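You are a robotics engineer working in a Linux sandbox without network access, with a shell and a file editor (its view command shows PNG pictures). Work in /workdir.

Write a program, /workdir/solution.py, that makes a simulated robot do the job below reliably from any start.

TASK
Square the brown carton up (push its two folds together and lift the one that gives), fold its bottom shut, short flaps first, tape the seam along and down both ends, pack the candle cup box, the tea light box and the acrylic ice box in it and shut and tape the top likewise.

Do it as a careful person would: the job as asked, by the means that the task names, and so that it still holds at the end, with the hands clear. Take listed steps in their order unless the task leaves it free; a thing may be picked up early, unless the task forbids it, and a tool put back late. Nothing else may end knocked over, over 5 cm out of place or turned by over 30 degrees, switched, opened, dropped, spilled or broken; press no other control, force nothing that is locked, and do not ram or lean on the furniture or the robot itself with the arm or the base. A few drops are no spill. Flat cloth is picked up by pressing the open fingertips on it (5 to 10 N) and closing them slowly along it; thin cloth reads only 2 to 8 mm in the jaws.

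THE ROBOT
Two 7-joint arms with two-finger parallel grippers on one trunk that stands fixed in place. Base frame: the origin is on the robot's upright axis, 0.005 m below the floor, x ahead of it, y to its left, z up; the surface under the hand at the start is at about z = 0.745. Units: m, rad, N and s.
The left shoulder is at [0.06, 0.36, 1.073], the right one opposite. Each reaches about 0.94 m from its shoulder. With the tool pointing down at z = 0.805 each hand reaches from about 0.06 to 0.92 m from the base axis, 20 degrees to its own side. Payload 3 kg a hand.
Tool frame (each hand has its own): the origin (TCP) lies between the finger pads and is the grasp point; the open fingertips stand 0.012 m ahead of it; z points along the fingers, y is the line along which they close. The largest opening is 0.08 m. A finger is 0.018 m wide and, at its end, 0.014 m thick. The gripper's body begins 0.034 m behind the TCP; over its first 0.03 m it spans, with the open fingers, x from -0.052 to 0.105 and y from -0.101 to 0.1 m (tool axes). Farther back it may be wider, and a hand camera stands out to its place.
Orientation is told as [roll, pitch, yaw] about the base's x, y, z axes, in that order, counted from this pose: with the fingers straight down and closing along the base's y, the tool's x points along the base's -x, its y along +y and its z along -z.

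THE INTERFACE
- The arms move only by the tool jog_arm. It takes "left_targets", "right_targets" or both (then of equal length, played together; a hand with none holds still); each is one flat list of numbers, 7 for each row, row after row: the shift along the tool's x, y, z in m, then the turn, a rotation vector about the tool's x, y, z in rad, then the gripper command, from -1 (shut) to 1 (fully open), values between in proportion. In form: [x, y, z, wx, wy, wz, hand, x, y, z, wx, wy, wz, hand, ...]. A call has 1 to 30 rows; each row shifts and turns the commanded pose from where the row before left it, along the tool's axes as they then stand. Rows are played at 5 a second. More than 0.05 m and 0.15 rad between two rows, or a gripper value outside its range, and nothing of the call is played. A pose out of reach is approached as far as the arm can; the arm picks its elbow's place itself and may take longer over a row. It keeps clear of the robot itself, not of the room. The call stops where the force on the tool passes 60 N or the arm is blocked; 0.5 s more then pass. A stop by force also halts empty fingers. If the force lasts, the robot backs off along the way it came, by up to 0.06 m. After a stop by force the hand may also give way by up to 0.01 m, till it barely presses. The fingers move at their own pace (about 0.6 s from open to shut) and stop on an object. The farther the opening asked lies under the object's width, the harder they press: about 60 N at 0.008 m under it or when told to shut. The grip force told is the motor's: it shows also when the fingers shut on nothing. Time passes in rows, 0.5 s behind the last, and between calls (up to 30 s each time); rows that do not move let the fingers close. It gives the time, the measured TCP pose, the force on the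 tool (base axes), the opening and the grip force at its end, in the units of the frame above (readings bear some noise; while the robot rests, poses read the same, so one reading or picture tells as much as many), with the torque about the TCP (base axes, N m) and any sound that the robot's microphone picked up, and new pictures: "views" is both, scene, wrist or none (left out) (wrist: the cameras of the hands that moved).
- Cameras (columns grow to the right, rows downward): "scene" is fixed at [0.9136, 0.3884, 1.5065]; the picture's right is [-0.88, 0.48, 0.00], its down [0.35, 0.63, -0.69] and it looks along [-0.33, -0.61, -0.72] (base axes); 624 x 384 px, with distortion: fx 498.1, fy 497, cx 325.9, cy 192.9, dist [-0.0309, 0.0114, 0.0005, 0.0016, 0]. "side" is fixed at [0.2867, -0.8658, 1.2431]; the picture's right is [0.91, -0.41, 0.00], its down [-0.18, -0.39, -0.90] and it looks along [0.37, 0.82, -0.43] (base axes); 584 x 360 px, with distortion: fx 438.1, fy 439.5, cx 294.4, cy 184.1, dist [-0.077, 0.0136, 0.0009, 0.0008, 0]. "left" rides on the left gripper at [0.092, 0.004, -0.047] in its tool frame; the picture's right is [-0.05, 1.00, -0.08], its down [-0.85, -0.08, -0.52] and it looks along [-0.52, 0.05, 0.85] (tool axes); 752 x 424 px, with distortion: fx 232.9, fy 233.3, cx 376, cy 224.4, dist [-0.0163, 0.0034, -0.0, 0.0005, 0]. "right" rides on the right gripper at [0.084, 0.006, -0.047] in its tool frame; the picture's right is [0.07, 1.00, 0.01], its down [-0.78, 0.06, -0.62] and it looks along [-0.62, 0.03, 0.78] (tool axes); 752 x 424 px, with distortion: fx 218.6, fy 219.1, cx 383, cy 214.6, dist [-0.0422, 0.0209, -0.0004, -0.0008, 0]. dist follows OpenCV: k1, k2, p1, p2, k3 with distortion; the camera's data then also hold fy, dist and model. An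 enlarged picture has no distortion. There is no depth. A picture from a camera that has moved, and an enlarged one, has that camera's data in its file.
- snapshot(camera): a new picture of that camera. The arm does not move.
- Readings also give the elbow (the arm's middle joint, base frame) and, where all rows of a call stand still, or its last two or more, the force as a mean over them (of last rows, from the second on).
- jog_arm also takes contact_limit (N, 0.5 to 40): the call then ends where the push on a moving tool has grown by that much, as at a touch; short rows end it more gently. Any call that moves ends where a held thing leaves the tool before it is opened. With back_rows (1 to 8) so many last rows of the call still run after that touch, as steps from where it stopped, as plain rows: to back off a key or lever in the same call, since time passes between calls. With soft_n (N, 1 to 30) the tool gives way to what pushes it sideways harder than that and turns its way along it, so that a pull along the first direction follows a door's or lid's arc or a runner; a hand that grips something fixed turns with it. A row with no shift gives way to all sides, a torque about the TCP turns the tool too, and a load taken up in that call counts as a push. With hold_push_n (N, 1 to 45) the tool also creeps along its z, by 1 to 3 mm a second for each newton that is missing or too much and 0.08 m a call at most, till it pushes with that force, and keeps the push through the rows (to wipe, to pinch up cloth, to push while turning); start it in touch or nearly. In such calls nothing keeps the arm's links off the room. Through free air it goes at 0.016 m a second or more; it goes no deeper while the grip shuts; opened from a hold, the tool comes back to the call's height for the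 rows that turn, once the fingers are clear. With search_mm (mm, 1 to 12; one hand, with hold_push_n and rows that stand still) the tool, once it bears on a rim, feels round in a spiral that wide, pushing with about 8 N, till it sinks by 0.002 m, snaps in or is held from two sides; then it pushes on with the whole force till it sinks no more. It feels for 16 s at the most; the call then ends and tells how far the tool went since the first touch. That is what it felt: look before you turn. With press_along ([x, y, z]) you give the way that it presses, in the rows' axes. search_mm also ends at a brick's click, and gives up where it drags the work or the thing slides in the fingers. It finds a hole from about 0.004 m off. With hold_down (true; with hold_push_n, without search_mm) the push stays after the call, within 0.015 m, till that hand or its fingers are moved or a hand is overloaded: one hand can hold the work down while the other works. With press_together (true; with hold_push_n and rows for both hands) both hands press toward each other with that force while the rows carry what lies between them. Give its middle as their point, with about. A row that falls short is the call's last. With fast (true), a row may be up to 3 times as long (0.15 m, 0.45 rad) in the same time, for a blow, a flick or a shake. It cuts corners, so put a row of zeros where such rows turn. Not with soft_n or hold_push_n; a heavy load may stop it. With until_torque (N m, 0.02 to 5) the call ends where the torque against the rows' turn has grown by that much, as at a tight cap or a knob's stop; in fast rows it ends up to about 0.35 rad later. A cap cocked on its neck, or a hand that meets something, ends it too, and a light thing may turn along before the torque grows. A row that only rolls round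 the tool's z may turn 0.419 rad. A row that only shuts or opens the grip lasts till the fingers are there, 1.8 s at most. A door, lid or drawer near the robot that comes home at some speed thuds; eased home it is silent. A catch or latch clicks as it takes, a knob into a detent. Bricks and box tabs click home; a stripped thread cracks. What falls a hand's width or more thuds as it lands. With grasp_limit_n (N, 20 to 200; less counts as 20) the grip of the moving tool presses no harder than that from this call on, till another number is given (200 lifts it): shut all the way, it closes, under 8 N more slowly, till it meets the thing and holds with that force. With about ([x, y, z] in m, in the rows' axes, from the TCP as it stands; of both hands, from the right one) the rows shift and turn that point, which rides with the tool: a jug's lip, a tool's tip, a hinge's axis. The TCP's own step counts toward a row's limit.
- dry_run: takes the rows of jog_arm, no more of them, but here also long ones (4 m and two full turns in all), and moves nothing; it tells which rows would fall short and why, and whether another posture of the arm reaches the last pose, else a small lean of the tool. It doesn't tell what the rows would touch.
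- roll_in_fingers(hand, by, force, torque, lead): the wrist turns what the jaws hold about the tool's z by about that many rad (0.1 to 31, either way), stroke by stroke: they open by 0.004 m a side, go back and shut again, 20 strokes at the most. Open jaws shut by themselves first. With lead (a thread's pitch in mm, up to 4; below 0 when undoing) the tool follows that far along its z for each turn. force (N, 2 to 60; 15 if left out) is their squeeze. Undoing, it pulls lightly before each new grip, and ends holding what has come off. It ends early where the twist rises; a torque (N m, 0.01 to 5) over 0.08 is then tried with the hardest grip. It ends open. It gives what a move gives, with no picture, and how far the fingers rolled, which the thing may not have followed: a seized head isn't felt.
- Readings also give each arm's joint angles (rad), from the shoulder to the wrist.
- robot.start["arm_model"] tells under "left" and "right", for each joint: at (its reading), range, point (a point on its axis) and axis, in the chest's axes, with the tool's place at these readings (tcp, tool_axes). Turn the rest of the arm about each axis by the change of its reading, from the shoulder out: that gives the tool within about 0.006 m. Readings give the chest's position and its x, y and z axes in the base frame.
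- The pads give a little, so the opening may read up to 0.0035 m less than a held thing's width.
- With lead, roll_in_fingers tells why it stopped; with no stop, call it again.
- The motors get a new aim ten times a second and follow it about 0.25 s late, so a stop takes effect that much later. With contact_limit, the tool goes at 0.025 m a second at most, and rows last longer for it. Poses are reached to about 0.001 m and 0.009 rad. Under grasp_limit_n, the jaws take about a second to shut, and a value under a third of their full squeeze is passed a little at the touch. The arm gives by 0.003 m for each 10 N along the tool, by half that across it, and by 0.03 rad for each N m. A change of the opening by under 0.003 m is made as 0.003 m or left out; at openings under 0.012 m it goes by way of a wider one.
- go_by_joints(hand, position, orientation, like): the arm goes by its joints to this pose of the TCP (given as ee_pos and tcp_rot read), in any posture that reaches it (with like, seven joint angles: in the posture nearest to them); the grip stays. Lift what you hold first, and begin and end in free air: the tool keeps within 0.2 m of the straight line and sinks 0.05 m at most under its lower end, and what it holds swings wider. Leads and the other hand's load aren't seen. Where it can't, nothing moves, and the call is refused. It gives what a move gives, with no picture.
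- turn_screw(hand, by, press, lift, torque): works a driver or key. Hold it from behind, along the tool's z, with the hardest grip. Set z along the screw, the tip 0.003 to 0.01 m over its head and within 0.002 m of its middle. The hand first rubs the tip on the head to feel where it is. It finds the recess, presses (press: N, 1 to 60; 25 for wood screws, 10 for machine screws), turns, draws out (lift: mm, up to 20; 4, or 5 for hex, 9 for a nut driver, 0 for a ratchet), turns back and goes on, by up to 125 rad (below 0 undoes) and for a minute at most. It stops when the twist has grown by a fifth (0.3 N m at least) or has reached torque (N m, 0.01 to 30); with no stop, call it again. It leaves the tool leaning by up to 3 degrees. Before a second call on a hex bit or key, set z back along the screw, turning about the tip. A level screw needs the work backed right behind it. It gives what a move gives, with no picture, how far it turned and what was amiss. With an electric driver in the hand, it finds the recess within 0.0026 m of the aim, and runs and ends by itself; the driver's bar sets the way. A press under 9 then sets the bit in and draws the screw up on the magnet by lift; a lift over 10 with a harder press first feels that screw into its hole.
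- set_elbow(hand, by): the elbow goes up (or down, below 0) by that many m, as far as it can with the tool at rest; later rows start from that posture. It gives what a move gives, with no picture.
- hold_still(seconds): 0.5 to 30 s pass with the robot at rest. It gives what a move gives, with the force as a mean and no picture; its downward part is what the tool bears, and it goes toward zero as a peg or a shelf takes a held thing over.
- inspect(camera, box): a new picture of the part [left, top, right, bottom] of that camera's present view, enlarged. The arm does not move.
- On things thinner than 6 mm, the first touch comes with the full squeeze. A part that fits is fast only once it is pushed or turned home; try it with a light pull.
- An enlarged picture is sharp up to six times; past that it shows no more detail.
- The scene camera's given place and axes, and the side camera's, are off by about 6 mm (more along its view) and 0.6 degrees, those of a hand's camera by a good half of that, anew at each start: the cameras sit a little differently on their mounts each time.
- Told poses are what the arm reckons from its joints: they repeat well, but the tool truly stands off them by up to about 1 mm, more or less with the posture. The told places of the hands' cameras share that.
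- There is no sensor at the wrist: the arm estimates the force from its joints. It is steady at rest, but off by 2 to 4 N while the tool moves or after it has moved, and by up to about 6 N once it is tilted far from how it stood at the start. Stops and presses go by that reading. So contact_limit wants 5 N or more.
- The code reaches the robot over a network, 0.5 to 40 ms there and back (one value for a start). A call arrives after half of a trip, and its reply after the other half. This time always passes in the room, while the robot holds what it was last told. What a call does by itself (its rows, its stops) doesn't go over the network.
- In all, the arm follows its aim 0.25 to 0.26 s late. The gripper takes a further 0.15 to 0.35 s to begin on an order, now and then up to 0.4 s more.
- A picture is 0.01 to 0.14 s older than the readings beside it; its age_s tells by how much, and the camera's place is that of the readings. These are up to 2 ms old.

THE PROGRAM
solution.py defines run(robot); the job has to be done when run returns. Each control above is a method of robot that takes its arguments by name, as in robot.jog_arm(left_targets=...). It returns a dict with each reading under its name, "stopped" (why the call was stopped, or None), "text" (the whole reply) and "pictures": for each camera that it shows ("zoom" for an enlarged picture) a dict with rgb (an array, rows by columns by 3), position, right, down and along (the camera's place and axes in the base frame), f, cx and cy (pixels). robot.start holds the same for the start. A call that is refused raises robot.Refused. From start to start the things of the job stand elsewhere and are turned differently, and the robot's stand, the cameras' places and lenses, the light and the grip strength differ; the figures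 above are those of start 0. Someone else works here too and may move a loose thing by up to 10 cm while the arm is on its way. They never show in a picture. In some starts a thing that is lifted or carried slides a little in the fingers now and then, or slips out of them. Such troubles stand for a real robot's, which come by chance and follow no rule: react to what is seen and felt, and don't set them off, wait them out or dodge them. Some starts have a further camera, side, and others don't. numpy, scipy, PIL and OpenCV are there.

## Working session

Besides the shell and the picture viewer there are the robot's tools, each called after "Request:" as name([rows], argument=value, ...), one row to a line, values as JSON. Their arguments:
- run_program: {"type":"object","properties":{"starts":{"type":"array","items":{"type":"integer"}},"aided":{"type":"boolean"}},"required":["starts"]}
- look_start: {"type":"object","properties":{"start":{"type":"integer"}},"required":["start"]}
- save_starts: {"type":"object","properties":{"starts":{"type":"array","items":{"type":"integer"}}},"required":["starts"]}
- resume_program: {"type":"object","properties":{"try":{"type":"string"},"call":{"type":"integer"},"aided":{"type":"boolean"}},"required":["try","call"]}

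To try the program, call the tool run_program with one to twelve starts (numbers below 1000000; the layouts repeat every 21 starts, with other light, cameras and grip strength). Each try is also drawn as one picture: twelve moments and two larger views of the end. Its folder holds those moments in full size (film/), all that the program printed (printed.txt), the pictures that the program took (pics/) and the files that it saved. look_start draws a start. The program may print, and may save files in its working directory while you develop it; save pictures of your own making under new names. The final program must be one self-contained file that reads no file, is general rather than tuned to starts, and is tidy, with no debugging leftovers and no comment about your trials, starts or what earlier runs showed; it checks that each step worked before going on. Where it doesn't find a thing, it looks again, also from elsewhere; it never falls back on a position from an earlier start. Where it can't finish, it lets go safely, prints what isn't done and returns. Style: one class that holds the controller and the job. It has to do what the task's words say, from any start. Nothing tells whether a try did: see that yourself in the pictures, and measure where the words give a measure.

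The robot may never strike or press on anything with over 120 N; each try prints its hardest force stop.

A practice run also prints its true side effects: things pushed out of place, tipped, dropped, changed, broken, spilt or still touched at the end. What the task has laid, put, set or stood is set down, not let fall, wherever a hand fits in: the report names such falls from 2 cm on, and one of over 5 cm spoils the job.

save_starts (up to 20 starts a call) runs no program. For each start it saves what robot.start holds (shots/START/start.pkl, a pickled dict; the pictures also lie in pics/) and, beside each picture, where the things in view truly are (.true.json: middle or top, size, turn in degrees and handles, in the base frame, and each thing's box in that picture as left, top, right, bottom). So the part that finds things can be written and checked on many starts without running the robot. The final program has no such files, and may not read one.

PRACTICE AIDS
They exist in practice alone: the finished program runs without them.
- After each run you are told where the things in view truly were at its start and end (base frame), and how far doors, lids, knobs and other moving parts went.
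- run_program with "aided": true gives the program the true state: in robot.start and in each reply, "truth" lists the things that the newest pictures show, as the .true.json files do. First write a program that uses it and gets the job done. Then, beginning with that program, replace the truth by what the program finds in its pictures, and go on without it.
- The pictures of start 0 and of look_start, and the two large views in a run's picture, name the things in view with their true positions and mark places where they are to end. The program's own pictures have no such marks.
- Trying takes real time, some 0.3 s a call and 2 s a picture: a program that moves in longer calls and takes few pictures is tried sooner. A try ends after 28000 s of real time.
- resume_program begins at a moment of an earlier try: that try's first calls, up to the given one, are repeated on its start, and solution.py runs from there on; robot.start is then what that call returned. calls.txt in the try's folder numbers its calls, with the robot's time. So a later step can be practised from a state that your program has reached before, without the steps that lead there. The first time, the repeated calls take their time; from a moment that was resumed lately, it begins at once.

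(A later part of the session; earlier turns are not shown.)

View /workdir/tmp/a.png

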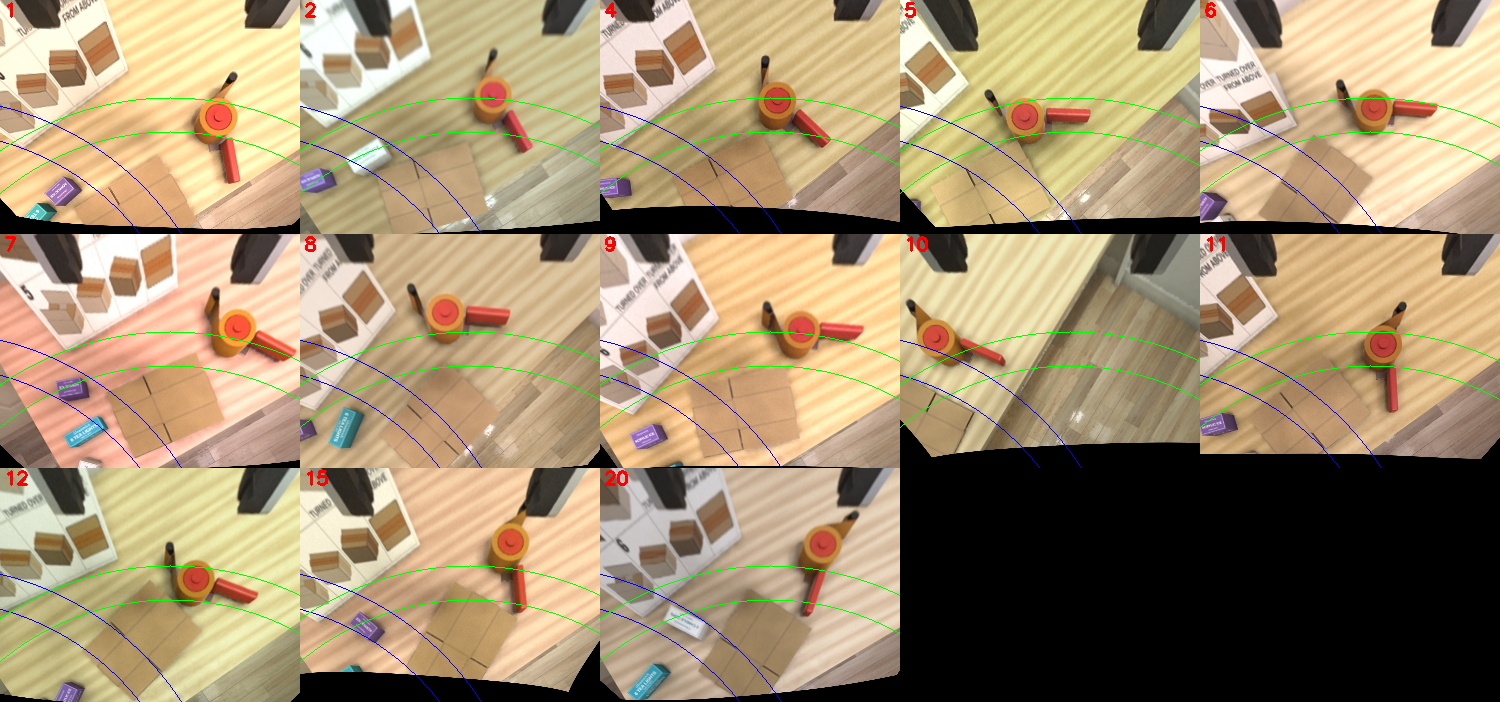

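```bash
cd /workdir && ls . src dev data runs | head -120 && wc -l src/* && cat src/a_head.py src/b_motion.py
```

```text
.:
__pycache__
data
dev
mont.py
pics
runs
shots
show.py
solution.py
src
start0
tmp

data:
s0.pkl
s1.pkl
s10.pkl
s11.pkl
s12.pkl
s13.pkl
s14.pkl
s15.pkl
s16.pkl
s17.pkl
s18.pkl
s19.pkl
s2.pkl
s20.pkl
s3.pkl
s4.pkl
s5.pkl
s6.pkl
s7.pkl
s8.pkl
s9.pkl

dev:
e1.py
e10.py
e11.py
e12.py
e13.py
e14.py
e15.py
e16.py
e17.py
e18.py
e19.py
e2.py
e20.py
e3.py
e4.py
e5.py
e6.py
e7.py
e8.py
e9.py
ikt.py
kin.py
lay.py
lib.py
mk.sh
scan.py
scan2.py
scan3.py
t1.py
t2.py
t3.py
vt.py

runs:
003_start0
004_start0
005_start0
006_start0
007_start0
008_start0
009_start0
010_start0
011_start0
012_start0
013_start0
014_start0
015_start0
016_start0
017_start0
018_start0
019_start0
020_start0
021_start0
022_start0
023_start0
024_start0
025_start0
026_start0
027_start0
028_start0
029_start0
030_start0
031_start0
032_start0
033_start0
034_start0
035_start0
036_start0
037_start0
038_start0
039_start0
040_start0
041_start0
042_start0
043_start0
044_start16
045_start0
046_start0
047_start0
048_start0
049_start0
050_start0
   89 src/a_head.py
  125 src/b_motion.py
  122 src/e_flaps.py
  103 src/f_tape.py
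   52 src/g_pack.py
   75 src/x_aid.py
  566 total
"""Erects a flat carton, tapes its bottom, packs three boxes into it and tapes its top."""
from types import SimpleNamespace

import cv2
import numpy as np
from scipy.spatial.transform import Rotation

X, Y, UP = np.eye(3)
DOWN = np.diag([-1.0, 1.0, -1.0])
HANDS = ("left", "right")
SIDE = {"left": 1.0, "right": -1.0}
OPEN, SHUT = 1.0, -1.0
REST = [0.0, -0.3, 0.0, 2.4, 0.0, 1.0, 0.0]

# The carton, in metres: wall lengths, hinge heights over its middle, flaps.
LENGTH, WIDTH, BOARD = 0.19, 0.135, 0.0035
LONG_HINGE, SHORT_HINGE, FLAP = 0.0503, 0.046, 0.0675
TO_FLAP_TIPS, TO_SHUT_FACE = 0.119, 0.0538

BOXES = {
    "candle cup box": (0.115, 0.052, 0.042),
    "tea light box": (0.12, 0.042, 0.038),
    "acrylic ice box": (0.075, 0.05, 0.04),
}

# Tool frame: the edges of a fingertip, and the roller of the tape gun as it is held.
FINGERTIP = np.array([[0.0065, 0, 0.012], [-0.0065, 0, 0.012], [0.009, 0, 0.0095], [-0.009, 0, 0.0095]])
ROLLER = np.array([-0.1807, -0.0327, 0.0])


class Trouble(Exception):
    """A step did not give what it should."""


def unit(v):
    return np.asarray(v, float) / np.linalg.norm(v)


def cos(degrees):
    return np.cos(np.radians(degrees))


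def sin(degrees):
    return np.sin(np.radians(degrees))


def wrap(degrees, period=360):
    return (degrees + period / 2) % period - period / 2


def heading(degrees):
    return np.array([cos(degrees), sin(degrees), 0.0])


def bearing(v):
    return np.degrees(np.arctan2(v[1], v[0]))


def turn(axis, degrees):
    return Rotation.from_rotvec(np.radians(degrees) * np.asarray(axis, float)).as_matrix()


def frame(z, x):
    """The axes whose z is given and whose x lies nearest to the given one."""
    z = unit(z)
    x = unit(x - z * (x @ z))
    return np.column_stack([x, np.cross(z, x), z])


def slant(out, degrees):
    """The upright, leant toward `out`."""
    return UP * cos(degrees) + out * sin(degrees)


def lean(out, degrees):
    """A tool that points down, its wrist and its camera leant toward `out`."""
    return frame(-slant(out, degrees), slant(out, degrees + 90))


def touching(point, normal, axes):
    """The tool position at which the fingertips touch a plane at `point`."""
    tip = axes[:, 2] * 0.012
    return point - tip + normal * (tip @ normal - min(FINGERTIP @ axes.T @ normal))


def jaws(opening):
    return float(np.clip(opening / 0.04 - 1, -1, 1))


class CartonJob:
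    """Drives the two arms through the whole job."""

    def __init__(self, robot):
        self.robot = robot
        self.reading = robot.start
        self.aim = {hand: self.pose(hand) for hand in HANDS}
        self.grip = {hand: OPEN for hand in HANDS}
        self.table = None
        self.carton = None
        self.boxes = {}
        self.gun = None

    # ------------------------------------------------------------------ moving

    def pose(self, hand):
        axes = Rotation.from_euler("xyz", self.reading[hand + "_tcp_rot"]).as_matrix() @ DOWN
        return np.array(self.reading[hand + "_ee_pos"]), axes

    def force(self, hand):
        return np.array(self.reading[hand + "_ft_force"])

    def gap(self, hand):
        return self.reading[hand + "_finger_gap"]

    @staticmethod
    def shoulder(hand):
        return np.array([0.06, 0.36 * SIDE[hand], 1.073])

    def middle_roll(self, hand, position):
        return bearing(position - self.shoulder(hand)) - 45 * SIDE[hand]

    def swing_and_roll(self, hand, position, axes):
        """Splits an orientation into a tilt and a roll that stays in the wrist's range."""
        normal = np.cross(-UP, axes[:, 2])
        tilt = normal / max(np.linalg.norm(normal), 1e-9) * np.arccos(np.clip(-axes[2, 2], -1, 1))
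        level = Rotation.from_rotvec(-tilt).as_matrix() @ axes
        middle = self.middle_roll(hand, position)
        return np.r_[tilt, np.radians(middle + wrap(bearing(-level[:, 0]) - middle))]

    def strain(self, hand, position, axes):
        """How near a pose comes to the end of the arm's reach or of the wrist's roll. 1 is the end."""
        flange = position - axes[:, 2] * 0.21 - self.shoulder(hand)
        wrist = flange - 0.088 * unit(flange - axes[:, 2] * (flange @ axes[:, 2]))
        roll = np.degrees(self.swing_and_roll(hand, position, axes)[3]) - self.middle_roll(hand, position)
        return max(np.linalg.norm(wrist) / 0.715, 0.7 + 0.3 * abs(roll) / 158)

    def rows(self, goals, speed, spin):
        """Divides the ways through the goals, (position, axes, grip) for each hand, into rows."""
        now = {hand: (*self.aim[hand], self.grip[hand]) for hand in goals}
        rows = {hand: [] for hand in goals}
        for stage in zip(*goals.values()):
            legs, count = {}, 1
            for hand, goal in zip(goals, stage):
                start = now[hand]
                goal = tuple(goal) + (None,) * (3 - len(goal))
                end = now[hand] = tuple(a if b is None else b for a, b in zip(start, goal))
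                first, last = (self.swing_and_roll(hand, *pose[:2]) for pose in (start, end))
                angle = np.linalg.norm((last - first)[:3]) + abs(last[3] - first[3])
                count = max(count, int(np.ceil(max(np.linalg.norm(end[0] - start[0]) / speed, angle / spin) / 0.2)))
                legs[hand] = start[0], end[0], first, last, end[2]
            for hand, (here, there, first, last, grip) in legs.items():
                for share in np.arange(1, count + 1) / count:
                    angles = first + (last - first) * share
                    axes = Rotation.from_rotvec(angles[:3]) * Rotation.from_rotvec(UP * angles[3])
                    rows[hand].append((here + (there - here) * share, axes.as_matrix() @ DOWN, grip))
        return rows

    @staticmethod
    def targets(start, rows):
        position, axes = start
        numbers = []
        for there, to_axes, grip in rows:
            numbers += [*axes.T @ (there - position), *Rotation.from_matrix(axes.T @ to_axes).as_rotvec(), grip]
            position, axes = there, to_axes
        return [float(n) for n in numbers]

    def follow(self, goals, speed=0.2, spin=0.7, **options):
        """Moves the hands through their goals. Returns False where a touch ended the move."""
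        rows = self.rows(goals, speed, spin)
        for first in range(0, len(next(iter(rows.values()))), 30):
            part = {hand: rows[hand][first:first + 30] for hand in rows}
            targets = {hand + "_targets": self.targets(self.aim[hand], part[hand]) for hand in part}
            self.reading = self.robot.jog_arm(**targets, **options)
            stopped, short = self.reading["stopped"], "out of reach" in self.reading["text"]
            for hand in part:
                self.aim[hand] = self.pose(hand) if stopped or short else part[hand][-1][:2]
                self.grip[hand] = part[hand][-1][2]
            if stopped and "contact_limit" in options:
                return False
            if stopped or short:
                raise Trouble(stopped or "a pose was out of reach")
        return True

    def move(self, goals, **options):
        return self.follow({hand: [goal] for hand, goal in goals.items()}, **options)

    def shift(self, hands, by, **options):
        return self.move({hand: (self.aim[hand][0] + by,) for hand in hands}, **options)

    def settle(self, hands=HANDS, grip=None, **options):
        """Lets the hands rest, so that their forces read true, and sets their fingers."""
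        self.follow({hand: [(None, None, grip)] * 3 for hand in hands}, **options)

    def above(self, position):
        return np.r_[position[:2], max(position[2], self.table + 0.3)]

    def travel(self, goals):
        """Goes up, over and down to goals in free air. What the hands then lack is made up in the next move."""
        self.follow({hand: [(self.above(self.aim[hand][0]),), (self.above(goal[0]), *goal[1:]), goal, goal]
                     for hand, goal in goals.items()})
        self.aim.update({hand: self.pose(hand) for hand in goals})

    def home(self, *hands):
        """Brings hands aside, and unwinds an arm whose shoulder has twisted on the way."""
        self.travel({hand: (np.array([0.47, 0.38 * SIDE[hand], self.table + 0.33]), DOWN) for hand in hands})
        for hand in hands:
            if abs(self.reading[hand + "_joint angles"][2]) > 0.6:
                self.reading = self.robot.go_by_joints(hand=hand, position=self.aim[hand][0].tolist(),
                                                       orientation=[0, 0, 0], like=REST)
                self.aim[hand] = self.pose(hand)

    def withdraw(self, hands, distance, speed=0.1):
        self.move({hand: (self.aim[hand][0] - self.aim[hand][1][:, 2] * distance,) for hand in hands}, speed=speed)
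```

```bash
cd /workdir && cat src/e_flaps.py src/f_tape.py src/g_pack.py
```

```text
    # ------------------------------------------------------------------ flaps

    def sides(self, long):
        """The outward direction of the long or the short wall that faces each hand."""
        out = heading(self.carton.yaw + (90 if long else 0))
        return {hand: out * np.sign(out[1]) * SIDE[hand] for hand in HANDS}

    def hinge(self, out):
        """The middle of the upper hinge of the wall that faces `out`."""
        long = abs(out @ heading(self.carton.yaw)) < 0.5
        return self.carton.middle + (out * WIDTH / 2 + UP * LONG_HINGE if long else out * LENGTH / 2 + UP * SHORT_HINGE)

    @staticmethod
    def on_flap(hinge, out, splay, camera, tilt=None):
        """The pose that holds a flap which is splayed outward by so many degrees."""
        return hinge + slant(out, splay) * 0.05, frame(-slant(out, splay if tilt is None else tilt), camera)

    def pinch(self, flaps, splay, tilt):
        """Takes hold of flaps, hand: (hinge, outward direction, side of the camera)."""
        poses = {hand: self.on_flap(hinge, out, splay, camera, tilt) for hand, (hinge, out, camera) in flaps.items()}
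        self.travel({hand: (p - axes[:, 2] * 0.07, axes, jaws(0.06)) for hand, (p, axes) in poses.items()})
        self.move(poses, speed=0.08)
        self.move({hand: (*self.on_flap(hinge, out, tilt, camera), jaws(0.02))
                   for hand, (hinge, out, camera) in flaps.items()}, speed=0.05)
        self.settle(flaps, SHUT)
        self.settle(flaps)
        if not all(0.0015 < self.gap(hand) < 0.006 for hand in flaps):
            raise Trouble("a flap is not in the fingers")

    def let_go(self, hands):
        self.settle(hands, jaws(0.045))
        self.withdraw(hands, 0.07)

    def held(self, hand, out):
        """What pinch needs to know of the flap on the wall that faces `out`."""
        along = np.cross(UP, out)
        toward = -X if abs(along[0]) > 0.5 else -Y * SIDE[hand]
        return self.hinge(out), out, along * np.sign(along @ toward)

    def bend(self, flaps, stages):
        """Bends pinched flaps through (splay, lift) stages."""
        self.follow({hand: [self.on_flap(hinge + UP * lift, out, splay, camera) for splay, lift in stages]
                     for hand, (hinge, out, camera) in flaps.items()}, speed=0.1, spin=0.5)

    def splay(self, long):
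        """Bends two opposite flaps outward till they stay there, and keeps hold of them."""
        flaps = {hand: self.held(hand, out) for hand, out in self.sides(long).items()}
        self.pinch(flaps, 0, 35 if long else 22)
        self.bend(flaps, [(45, 0), (60, 0.01), (75, 0.03), (90, 0.05), (107, 0.08),
                          (90, 0.06), (70, 0.03), (55, 0.01), (55, 0.001)])
        return flaps

    def swivel(self, yaw, splay=0):
        """Turns the carton clockwise to `yaw` by its near flap and slides it to the work place. Keeps hold of the flap."""
        near = max((heading(self.carton.yaw + angle) for angle in (0, 90, 180, 270)), key=lambda out: -out[0])
        hinge, out, camera = flap = self.hinge(near), near, np.cross(near, UP)
        self.pinch({"left": flap}, splay, 12)
        start, goal = self.carton.middle, np.r_[self.place, self.carton.middle[2]]
        by, way = -90 + wrap(yaw - self.carton.yaw + 90, 180), []
        for share in np.linspace(0, 1, int(abs(by) / 8) + 2):
            spun = turn(UP, by * share)
            flap = start + (goal - start) * share + spun @ (hinge - start), spun @ out, spun @ camera
            way.append(self.on_flap(flap[0] + UP * 0.001, flap[1], 12, flap[2]))
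        self.follow({"left": way}, speed=0.08, spin=0.5)
        self.carton.middle, self.carton.yaw = goal, yaw
        return flap

    def pushing(self, out, fold, radius, tilt):
        """The pose whose fingertips touch a flap, folded inward by `fold`, at `radius` from its hinge."""
        axes, normal = lean(out, tilt), slant(out, 90 - fold)
        tip = min(FINGERTIP @ axes.T, key=lambda point: point @ normal)
        return self.hinge(out) + slant(out, -fold) * radius + normal * BOARD - tip, axes, jaws(0.052)

    def holding_shorts(self, hand, height):
        """The pose whose open fingertips stand over both short flaps, so high over their shut place."""
        out = heading(self.carton.yaw + 90)
        out *= np.sign(out @ (Y * SIDE[hand] - X))
        position = self.carton.middle + out * 0.03 + UP * (SHORT_HINGE + BOARD + 0.012 + height)
        return position, frame(-UP, out), OPEN

    def reach_under(self, sides):
        """Brings hands to the outside of flaps, however far these are splayed."""
        poses = {hand: self.pushing(out, -62, 0.052, 62) for hand, out in sides.items()}
        self.travel({hand: (p - axes[:, 2] * 0.05, axes, grip) for hand, (p, axes, grip) in poses.items()})
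        self.move(poses, speed=0.1)

    def fold_short_flaps(self):
        sides = self.sides(long=False)
        stages = [(-30, 0.052, 48), (0, 0.05, 44), (30, 0.04, 50), (60, 0.024, 57), (90, 0.02, 57), (105, 0.019, 57),
                  (115, 0.018, 55), (90, 0.02, 57), (50, 0.022, 57)]
        self.reach_under(sides)
        self.follow({hand: [self.pushing(out, *stage) for stage in stages] for hand, out in sides.items()}, speed=0.04)
        self.withdraw(HANDS, 0.06)
        self.home(*HANDS)
        self.note("shorts pushed")
        self.travel({"right": self.holding_shorts("right", 0.06)})
        self.move({"right": self.holding_shorts("right", -0.028)}, speed=0.04)
        self.note("overbent")
        self.move({"right": self.holding_shorts("right", 0.06)}, speed=0.08)
        self.home("right")

    def fold_long_flaps(self):
        """Folds the long flaps over the short ones."""
        sides = self.sides(long=True)
        self.travel({"right": self.holding_shorts("right", 0.06)})
        self.move({"right": self.holding_shorts("right", -0.03)}, speed=0.05)
        self.reach_under({"left": sides["left"]})
        stages = [((-30, 0.055, 46), -0.03), ((0, 0.058, 40), -0.03), ((20, 0.055, 40), -0.03), ((33, 0.052, 41), -0.03),
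                  ((45, 0.05, 43), -0.012), ((70, 0.042, 44), -0.006), ((92, 0.035, 44), -0.006), ((98, 0.035, 44), -0.006)]
        self.follow({"left": [self.pushing(sides["left"], *stage) for stage, _ in stages],
                     "right": [self.holding_shorts("right", height) for _, height in stages]}, speed=0.04)
        self.note("left long")
        self.move({"right": self.holding_shorts("right", 0.12)}, speed=0.1)
        self.reach_under({"right": sides["right"]})
        stages = [(-30, 0.055, 44), (0, 0.058, 36), (20, 0.055, 36), (45, 0.048, 38), (70, 0.04, 38), (93, 0.035, 38),
                  (98, 0.035, 38)]
        self.follow({"right": [self.pushing(sides["right"], *stage) for stage in stages]}, speed=0.04)
        self.note("right long")
        self.follow({hand: [self.pushing(out, fold, 0.037, 42) for fold in (80, 65, 45, 35)] for hand, out in sides.items()},
                    speed=0.04)
        self.withdraw(HANDS, 0.06)
        self.home(*HANDS)

    # ------------------------------------------------------------------ tape

    def seam(self):
        """The direction of the seam, away from the robot."""
        ahead = heading(self.carton.yaw)
        return ahead * np.sign(ahead[0])

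    def hold_down(self, along, axes, opening, depth):
        """Presses the left fingertips on the shut flaps."""
        spot = touching(self.carton.middle + self.seam() * along + UP * TO_SHUT_FACE, UP, axes)
        self.travel({"left": (spot + UP * 0.07, axes, jaws(opening))})
        self.move({"left": (spot + UP * 0.005,)}, speed=0.05)
        self.move({"left": (spot - UP * depth,)}, speed=0.02)
        self.settle(["left"])
        self.note("holding")

    def rolling(self, along, up, slope):
        """The pose that puts the gun's roller at a place of the carton's section along the seam."""
        ahead = self.seam()
        axes = frame(np.cross(UP, ahead), slant(ahead, slope))
        return self.carton.middle + ahead * along + UP * up - axes @ ROLLER, axes

    def roll(self, *places, speed=0.04):
        way = []
        for place in places:
            count = int(abs(place[2] - self.roller[2]) / 5) + 1
            way += [self.rolling(*step) for step in np.linspace(self.roller, place, count + 1)[1:]]
            self.roller = np.array(place)
        self.follow({"right": way + way[-1:] * 2}, speed=speed, spin=0.45)
        print(np.round(places[-1], 4), self.roller_place(), self.force("right"), self.force("left"))

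    def roller_place(self):
        position, axes = self.pose("right")
        offset = position + axes @ ROLLER - self.carton.middle
        return np.array([offset @ self.seam(), offset[2]])

    def give(self, normal, slope):
        """How far the roller yields to 1 N from a surface whose normal is given in the section."""
        lever = np.cross(self.rolling(0, 0, slope)[1] @ ROLLER, self.seam() * normal[0] + UP * normal[1])
        return 0.00015 + 0.03 * lever @ lever

    def feel(self, place, normal, force):
        """Presses the roller on a surface expected at `place`. Returns by how much that stands out farther."""
        direction = self.seam() * normal[0] + UP * normal[1]
        step = np.r_[normal, 0] * self.give(normal, place[2]) * force
        free = self.force("right") @ direction
        for attempt in range(1, 7):
            self.roll(place - step * attempt, speed=0.02)
            if self.force("right") @ direction - free > 0.6 * force:
                return (self.roller_place() - place[:2]) @ normal
        raise Trouble("the roller does not meet the carton")

    def gun_grip(self):
        along = heading(self.gun.yaw)
        return self.gun.middle - along * 0.037 - np.cross(UP, along) * 0.0205 + UP * 0.001, frame(-UP, -along)

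    def take_gun(self):
        position, axes = self.gun_grip()
        self.travel({"right": (position + UP * 0.06, axes, jaws(0.06))})
        self.move({"right": (position,)}, speed=0.06)
        self.settle(["right"], SHUT, grasp_limit_n=200)
        self.settle(["right"])
        self.note("gun %s" % self.gap("right"))
        self.shift(["right"], UP * 0.1, speed=0.1)

    def put_gun_back(self):
        position, axes = self.gun_grip()
        self.travel({"right": (position + UP * 0.03, axes)})
        self.move({"right": (position - UP * 0.002,)}, contact_limit=6)
        self.settle(["right"], jaws(0.055))
        self.withdraw(["right"], 0.08)
        self.home("right")

    def tape(self):
        ahead = self.seam()
        left = np.cross(UP, ahead)
        self.take_gun()
        self.home("right")
        self.hold_down(-0.07, lean(-ahead, 20), 0.056, 0.007)
        aside = np.array([0.6, -0.3, self.table + 0.36]), self.rolling(0, 0, -70)[1]
        self.follow({"right": [aside, self.rolling(0.14, 0.12, 10), self.rolling(0.14, 0.007, 10)]})
        self.roller = 0.14, 0.007, 10
        self.roll((0.115, 0.007, 10))
        self.roll((0.104, 0.007, 10), speed=0.02)
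        self.roll((0.104, 0.048, 10), (0.104, 0.066, 10), (0.091, 0.069, 10), (0.089, 0.0635, 10), (-0.005, 0.0635, 10))
        self.shift(["left"], UP * 0.06, speed=0.1)
        self.move({"left": (self.aim["left"][0] + left * 0.2 + UP * 0.03, lean(left, 15), jaws(0.028))})
        self.roll((-0.088, 0.062, -45))
        self.hold_down(0.06, lean(left, 15), 0.028, 0.005)
        self.roll((-0.097, 0.061, -52), (-0.117, 0.064, -62), (-0.117, 0.041, -65), (-0.106, 0.041, -65), speed=0.025)
        self.roll((-0.106, 0.005, -65))
        for slope in (-50, -42, -36, -30, -24):
            self.roll((-0.107, 0.005, slope))
            if "snap" in self.reading["text"]:
                break
        self.roll((-0.13, 0.01, self.roller[2]))
        self.shift(["left"], UP * 0.08, speed=0.1)
        self.home("left")
        self.roll((-0.13, 0.15, -10), speed=0.15)
        self.move({"right": aside})
        self.home("right")
        self.put_gun_back()

    # ------------------------------------------------------------------ boxes

    def box_grips(self, name, pitch):
        """The ways to grip a box across its width: (hand, position, axes, the box's axes in the tool frame)."""
        box = self.boxes[name]
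        for along in (heading(box.yaw), -heading(box.yaw)):
            axes = frame(-slant(along, pitch), -along)
            position = box.middle + UP * (BOXES[name][2] / 2 - 0.015) - axes[:, 2] * 0.012
            for hand in HANDS:
                yield hand, position, axes, axes.T @ frame(UP, along)

    def take_box(self, name, hand, position, axes):
        width = BOXES[name][1]
        self.travel({hand: (position + UP * 0.05, axes, jaws(width + 0.018))})
        if not self.move({hand: (position,)}, speed=0.05, contact_limit=8):
            raise Trouble("the fingers met something beside the " + name)
        self.settle([hand], SHUT, grasp_limit_n=20)
        self.settle([hand])
        self.note("gripped %s" % self.gap(hand))
        if abs(self.gap(hand) - width) > 0.005:
            raise Trouble("the %s is not in the fingers" % name)
        self.shift([hand], UP * 0.06, speed=0.08)

    def pack_box(self, name, offset, roll, height):
        """Sets a box crosswise into the carton, `offset` from its middle; a rolled hand dips into the opening."""
        left = self.sides(long=False)["left"]
        goal = np.r_[(self.carton.middle + left * offset)[:2], self.table + height]
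        ways = []
        for hand, position, axes, own_axes in self.box_grips(name, 12 if roll else 0):
            for away in (np.cross(left, UP), np.cross(UP, left)):
                to_axes = frame(slant(-left * np.sign(offset), roll), away) @ own_axes.T
                to = goal - to_axes @ axes.T @ (self.boxes[name].middle - position)
                strains = self.strain(hand, position, axes), self.strain(hand, to, to_axes)
                ways.append((max(strains) + 0.1 * min(strains), hand, position, axes, to, to_axes))
        cost, hand, position, axes, to, to_axes = min(ways, key=lambda way: way[0])
        self.note("cost %.2f %s" % (cost, hand))
        self.take_box(name, hand, position, axes)
        self.travel({hand: (to + UP * 0.11, to_axes)})
        self.move({hand: (to + UP * 0.075,)}, speed=0.08)
        reached = self.move({hand: (to,)}, speed=0.05, contact_limit=8)
        self.note("lowered %s %.4f" % (reached, self.pose(hand)[0][2] - to[2]))
        self.settle([hand], jaws(BOXES[name][1] + 0.007))
        self.withdraw([hand], 0.03, speed=0.05)
        self.shift([hand], UP * 0.1)
        self.note("packed")
        self.home(hand)

    def pack(self):
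        self.pack_box("candle cup box", 0.0365, 15, 0.04)
        self.pack_box("tea light box", -0.0365, 15, 0.041)
        self.pack_box("acrylic ice box", 0.0, 0, 0.0705)
```

```bash
cd /workdir && cat src/x_aid.py dev/t1.py dev/t3.py dev/mk.sh dev/vt.py
```

```text
import pickle, os
np.set_printoptions(precision=4, suppress=True, linewidth=200)


class Counter:
    def __init__(s, robot, base):
        s.robot, s.n, s.start, s.Refused, s.truth = robot, base, robot.start, robot.Refused, {}
        s.take(robot.start)
    def take(s, o):
        t = o.get('truth') or []
        for x in (t.get('things', []) if isinstance(t, dict) else t): s.truth[x['name']] = x
        return o
    def __getattr__(s, k):
        def call(**kw):
            s.n += 1
            o = s.take(getattr(s.robot, k)(**kw))
            if k == 'jog_arm':
                odd = [l[:160] for l in o['text'].split('\n') if not l.startswith(('time', 'left_', 'right_', 'chest', 'left joints allow', 'right joints allow', 'stops so far'))]
                if odd: print('  [%d]' % s.n, odd, *[np.round(o[h + '_joint angles'], 1) for h in HANDS if 'reach' in o['text'] and h + ' hand out' in o['text']])
            return o
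        return call


def panel_centres(th, fl):
    w = np.array([np.cos(th), 0, np.sin(th)]); S, T, N = np.eye(3); m = np.array([np.sin(th), 0, -np.cos(th)])
    o = N * 0.00175; W = {'front': (o, N, 0.0503), 'back': (o + w * WIDTH, -N, 0.0503), 'left': (o - S * LENGTH / 2 + w * WIDTH / 2, m, 0.046), 'right': (o + S * LENGTH / 2 + w * WIDTH / 2, -m, 0.046)}
    out = {}
    for k, (c, i, h) in W.items():
        out['brown carton' if k == 'front' else 'brown carton %s wall' % k] = c - i * 0.00175
        for e, sg in (('top', 1), ('bottom', -1)):
            n = 'brown carton %s %s flap' % (k, e); a = np.radians(fl.get(n, 0))
            out[n] = c + T * sg * (h + 0.0342 * np.cos(a)) + i * (0.0342 * np.sin(a) - 0.00175)
    return out


class Aided(CartonJob):
    verbose = True
    def true_state(s, cams=('scene', 'side')):
        r = s.robot; r.truth = {k: v for k, v in r.truth.items() if 'carton' not in k}
        for c in cams + HANDS:
            if c in HANDS and sum('carton' in k for k in r.truth) > 6 and any('wall' in k for k in r.truth): break
            try: r.snapshot(camera=c)
            except r.Refused: pass
        t = r.truth; fl = {k: v['now'] for k, v in t.items() if 'flap' in k}
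        th = [t[k]['now'] for k in ('brown carton left wall', 'brown carton right wall') if k in t] + [180 - t[k]['now'] for k in ('brown carton back wall',) if k in t]
        th = np.radians((th + [88])[0]); M = panel_centres(th, fl); K = [k for k in M if k in t]
        if len(K) < 3: return None
        A = np.array([M[k] for k in K]); B = np.array([t[k]['centre'] for k in K])
        R = Rotation.align_vectors(B - B.mean(0), A - A.mean(0))[0].as_matrix(); o = B.mean(0) - R @ A.mean(0)
        mid = o + R @ (np.array([np.cos(th), 0, np.sin(th)]) * WIDTH / 2 + [0, 0, 0.00175])
        return SimpleNamespace(middle=mid, R=R, origin=o, angle=np.degrees(th), flaps=fl, yaw=bearing(R[:, 0]))
    def note(s, tag):
        if not s.verbose: return
        c = s.true_state()
        txt = '' if c is None else 'th %.0f %s mid %s yaw %.0f T %s' % (c.angle, ' '.join('%s%s=%.0f' % (k.split()[2][0], k.split()[3][0], v) for k, v in sorted(c.flaps.items(), key=lambda a: a[0].split()[3] + a[0]) if abs(v) > 2), np.round(c.middle, 3), c.yaw, np.round(c.R[:, 1], 2))
        print('%d %s | L%s R%s | %s' % (s.robot.n, tag, s.force('left'), s.force('right'), txt))
    def find_carton(s):
        c = s.true_state(); old = s.carton.yaw if s.carton else c.yaw
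        s.carton = SimpleNamespace(middle=c.middle, yaw=old + wrap(c.yaw - old, 180), angle=c.angle)
    def find_boxes(s):
        for n in BOXES:
            t = s.robot.truth[n]; s.boxes[n] = SimpleNamespace(middle=np.array(t['centre']), yaw=t['yaw'])
    def save(s, name):
        pickle.dump({k: v for k, v in s.__dict__.items() if k not in ('robot', 'reading')}, open('state_%d.pkl' % s.robot.n, 'wb'))
        print('== %d %s t=%.0f' % (s.robot.n, name, s.reading['time']))
    def load(s, f):
        s.__dict__.update(pickle.load(open(f, 'rb')))

    def find_gun(s):
        t = s.robot.truth['red tape gun']; s.gun = SimpleNamespace(middle=np.array(t['centre']), yaw=t['yaw'])
    def zoom(s, cam, P, rad):
        pic = s.robot.snapshot(camera=cam)['pictures'][cam]; d = P - pic['position']; z = d @ pic['along']
        u, v, r = pic['cx'] + pic['f'] * (d @ pic['right']) / z, pic['cy'] + pic['f'] * (d @ pic['down']) / z, rad / z * pic['f']
        H, W = pic['rgb'].shape[:2]
        s.robot.inspect(camera=cam, box=[int(max(0, u - r * W / H)), int(max(0, v - r)), int(min(W, u + r * W / H)), int(min(H, v + r))])

def run(robot):
    j=Aided(Counter(robot,534)); j.table=0.7433; j.find_carton(); j.find_gun(); self=j
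    ahead = self.seam()
    self.hold_down(-0.07, lean(-ahead, 20), 0.074, 0.007); j.find_carton(); ahead=j.seam(); left = np.cross(UP, ahead)
    self.take_gun()
    self.home("right")
    aside = np.array([0.6, -0.3, self.table + 0.36]), self.rolling(0, 0, -70)[1]
    self.follow({"right": [aside, self.rolling(0.14, 0.12, 10), self.rolling(0.14, 0.007, 10)]}); j.settle(['right']); j.aim['right']=j.pose('right')
    self.roller = 0.14, 0.007, 10
    self.roll((0.118, 0.007, 10))
    far=0.1085+self.feel(np.array([0.1085,0.007,10]),(1,0),5); x=far-5*j.give((1,0),10); print('far',far,x)
    self.roll((x,0.03,10)); self.roll((x,0.048,10)); self.roll((x,0.066,10),(far-0.018,0.069,10))
    top=0.0638+self.feel(np.array([far-0.02,0.0638,10]),(0,1),6); print('top',top)
    Z=lambda a: top-6*j.give((0,1),a)
    self.roll((0.04,Z(10),10)); self.roll((-0.005,Z(10),10))
    self.shift(["left"], UP * 0.06, speed=0.1)
    self.move({"left": (self.aim["left"][0] + left * 0.2 + UP * 0.03, lean(left, 15), jaws(0.028))})
    for xx,a in((-0.025,-5),(-0.045,-18),(-0.065,-32),(-0.085,-45)): self.roll((xx,Z(a),a))
    self.hold_down(0.06, lean(left, 15), 0.028, 0.005)
    j.zoom('side',j.carton.middle+UP*0.05-ahead*0.08,0.1); j.save('near'); print(far,top)
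    self.roll((-0.097, 0.061, -52), (-0.117, 0.064, -62), (-0.117, 0.041, -65), speed=0.025)
    near=-0.1085-self.feel(np.array([-0.1085,0.041,-65]),(-1,0),5); x=near+5*j.give((-1,0),-65); print('near',near,x)
    for z in(0.03,0.022,0.014,0.005): self.roll((x, z, -65))
    j.zoom('side',j.carton.middle+UP*0.03-ahead*0.1,0.07)
    for slope in (-56,-50,-46, -42, -36, -30, -24):
        self.roll((x, 0.005, slope))
        if "snap" in self.reading["text"]:
            break
    j.zoom('side',j.carton.middle+UP*0.03-ahead*0.1,0.07)
    self.roll((-0.13, 0.01, self.roller[2]))
    self.shift(["left"], UP * 0.08, speed=0.1)
    self.home("left")
    self.roll((-0.13, 0.15, -10), speed=0.15)
    j.note('taped'); j.zoom('side',j.carton.middle,0.12)

def run(robot):
    j=Aided(Counter(robot,0)); j.table=0.74; out=[]
    for x,y,z,yaw,tilt in ((0.48,0.2,1.16,0,-12),(0.72,0.25,1.1,0,0),(0.6,0.17,1.13,85,-8),(0.6,0.14,1.13,165,-15)):
        goals={}
        for h in HANDS:
            o=-heading(-yaw*SIDE[h]); goals[h]=(np.array([x,y*SIDE[h]-0.06,z]),lean(o,tilt))
        j.move(goals,speed=0.24); j.settle(views='wrist')
        for h in HANDS: out.append(dict(j.reading['pictures'][h],hand=h,pose=j.pose(h),poses={k:j.pose(k) for k in HANDS},truth=j.reading['truth']))
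    pickle.dump(dict(views=out,truth=j.robot.truth,start=robot.start),open('survey.pkl','wb'))
#!/bin/bash
cd /workdir; cat src/[a-w]_*.py src/x_aid.py "$@" > solution.py; python3 -m py_compile solution.py
import json,cv2,numpy as np
np.set_printoptions(precision=4,suppress=True,linewidth=200)
def load(f):
    f=f.replace('.png','').replace('.json','')
    p=json.load(open(f+'.json'))
    for k in('position','right','down','along','dist'):
        if k in p: p[k]=np.array(p[k],float)
    p['rgb']=cv2.imread(f+'.png')[:,:,::-1].copy(); return p
def rays(p,uv):
    uv=np.atleast_2d(np.array(uv,float))
    K=np.array([[p['f'],0,p['cx']],[0,p.get('fy',p['f']),p['cy']],[0,0,1]])
    xy=cv2.undistortPoints(uv[:,None],K,p.get('dist',np.zeros(5)))[:,0]
    d=p['along']+xy[:,:1]*p['right']+xy[:,1:]*p['down']; return d/np.linalg.norm(d,axis=1)[:,None]
def onz(p,uv,z):
    d=rays(p,uv); return p['position']+d*((z-p['position'][2])/d[:,2])[:,None]
def tri(obs):
    A=np.zeros((3,3)); b=np.zeros(3)
    for p,uv in obs:
        d=rays(p,uv)[0]; M=np.eye(3)-np.outer(d,d); A+=M; b+=M@p['position']
    return np.linalg.solve(A,b)
def project(pic,P):
    P=np.atleast_2d(np.asarray(P,float))-pic['position']
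    z=P@pic['along']; x=P@pic['right']/z; y=P@pic['down']/z
    d=pic.get('dist')
    if d is not None:
        r2=x*x+y*y; k=1+d[0]*r2+d[1]*r2*r2
        x,y=x*k+2*d[2]*x*y+d[3]*(r2+2*x*x), y*k+d[2]*(r2+2*y*y)+2*d[3]*x*y
    return np.stack([pic['cx']+pic['f']*x,pic['cy']+pic.get('fy',pic['f'])*y],-1)
def ortho(p,o,u,v,ru,rv,res):
    U,V=np.meshgrid(np.arange(ru[0],ru[1],res),np.arange(rv[1],rv[0],-res))
    P=np.array(o)+U.reshape(-1,1)*u+V.reshape(-1,1)*v
    uv=project(p,P).reshape(U.shape+(2,)).astype(np.float32)
    return cv2.remap(p['rgb'],uv[...,0],uv[...,1],cv2.INTER_LINEAR)
def grid(im,ru,rv,res,step=0.02):
    im=im.copy()
    for a in np.arange(np.ceil(ru[0]/step)*step,ru[1],step):
        x=int(round((a-ru[0])/res)); im[:,min(x,im.shape[1]-1)]=im[:,min(x,im.shape[1]-1)]//2+np.array([0,60,120],np.uint8); cv2.putText(im,'%d'%round(a*1000),(x+2,12),0,0.4,(0,0,255),1)
    for a in np.arange(np.ceil(rv[0]/step)*step,rv[1],step):
        y=int(round((rv[1]-a)/res)); y=min(y,im.shape[0]-1); im[y]=im[y]//2+np.array([0,60,120],np.uint8); cv2.putText(im,'%d'%round(a*1000),(2,y-2),0,0.4,(0,0,255),1)
    return im
```

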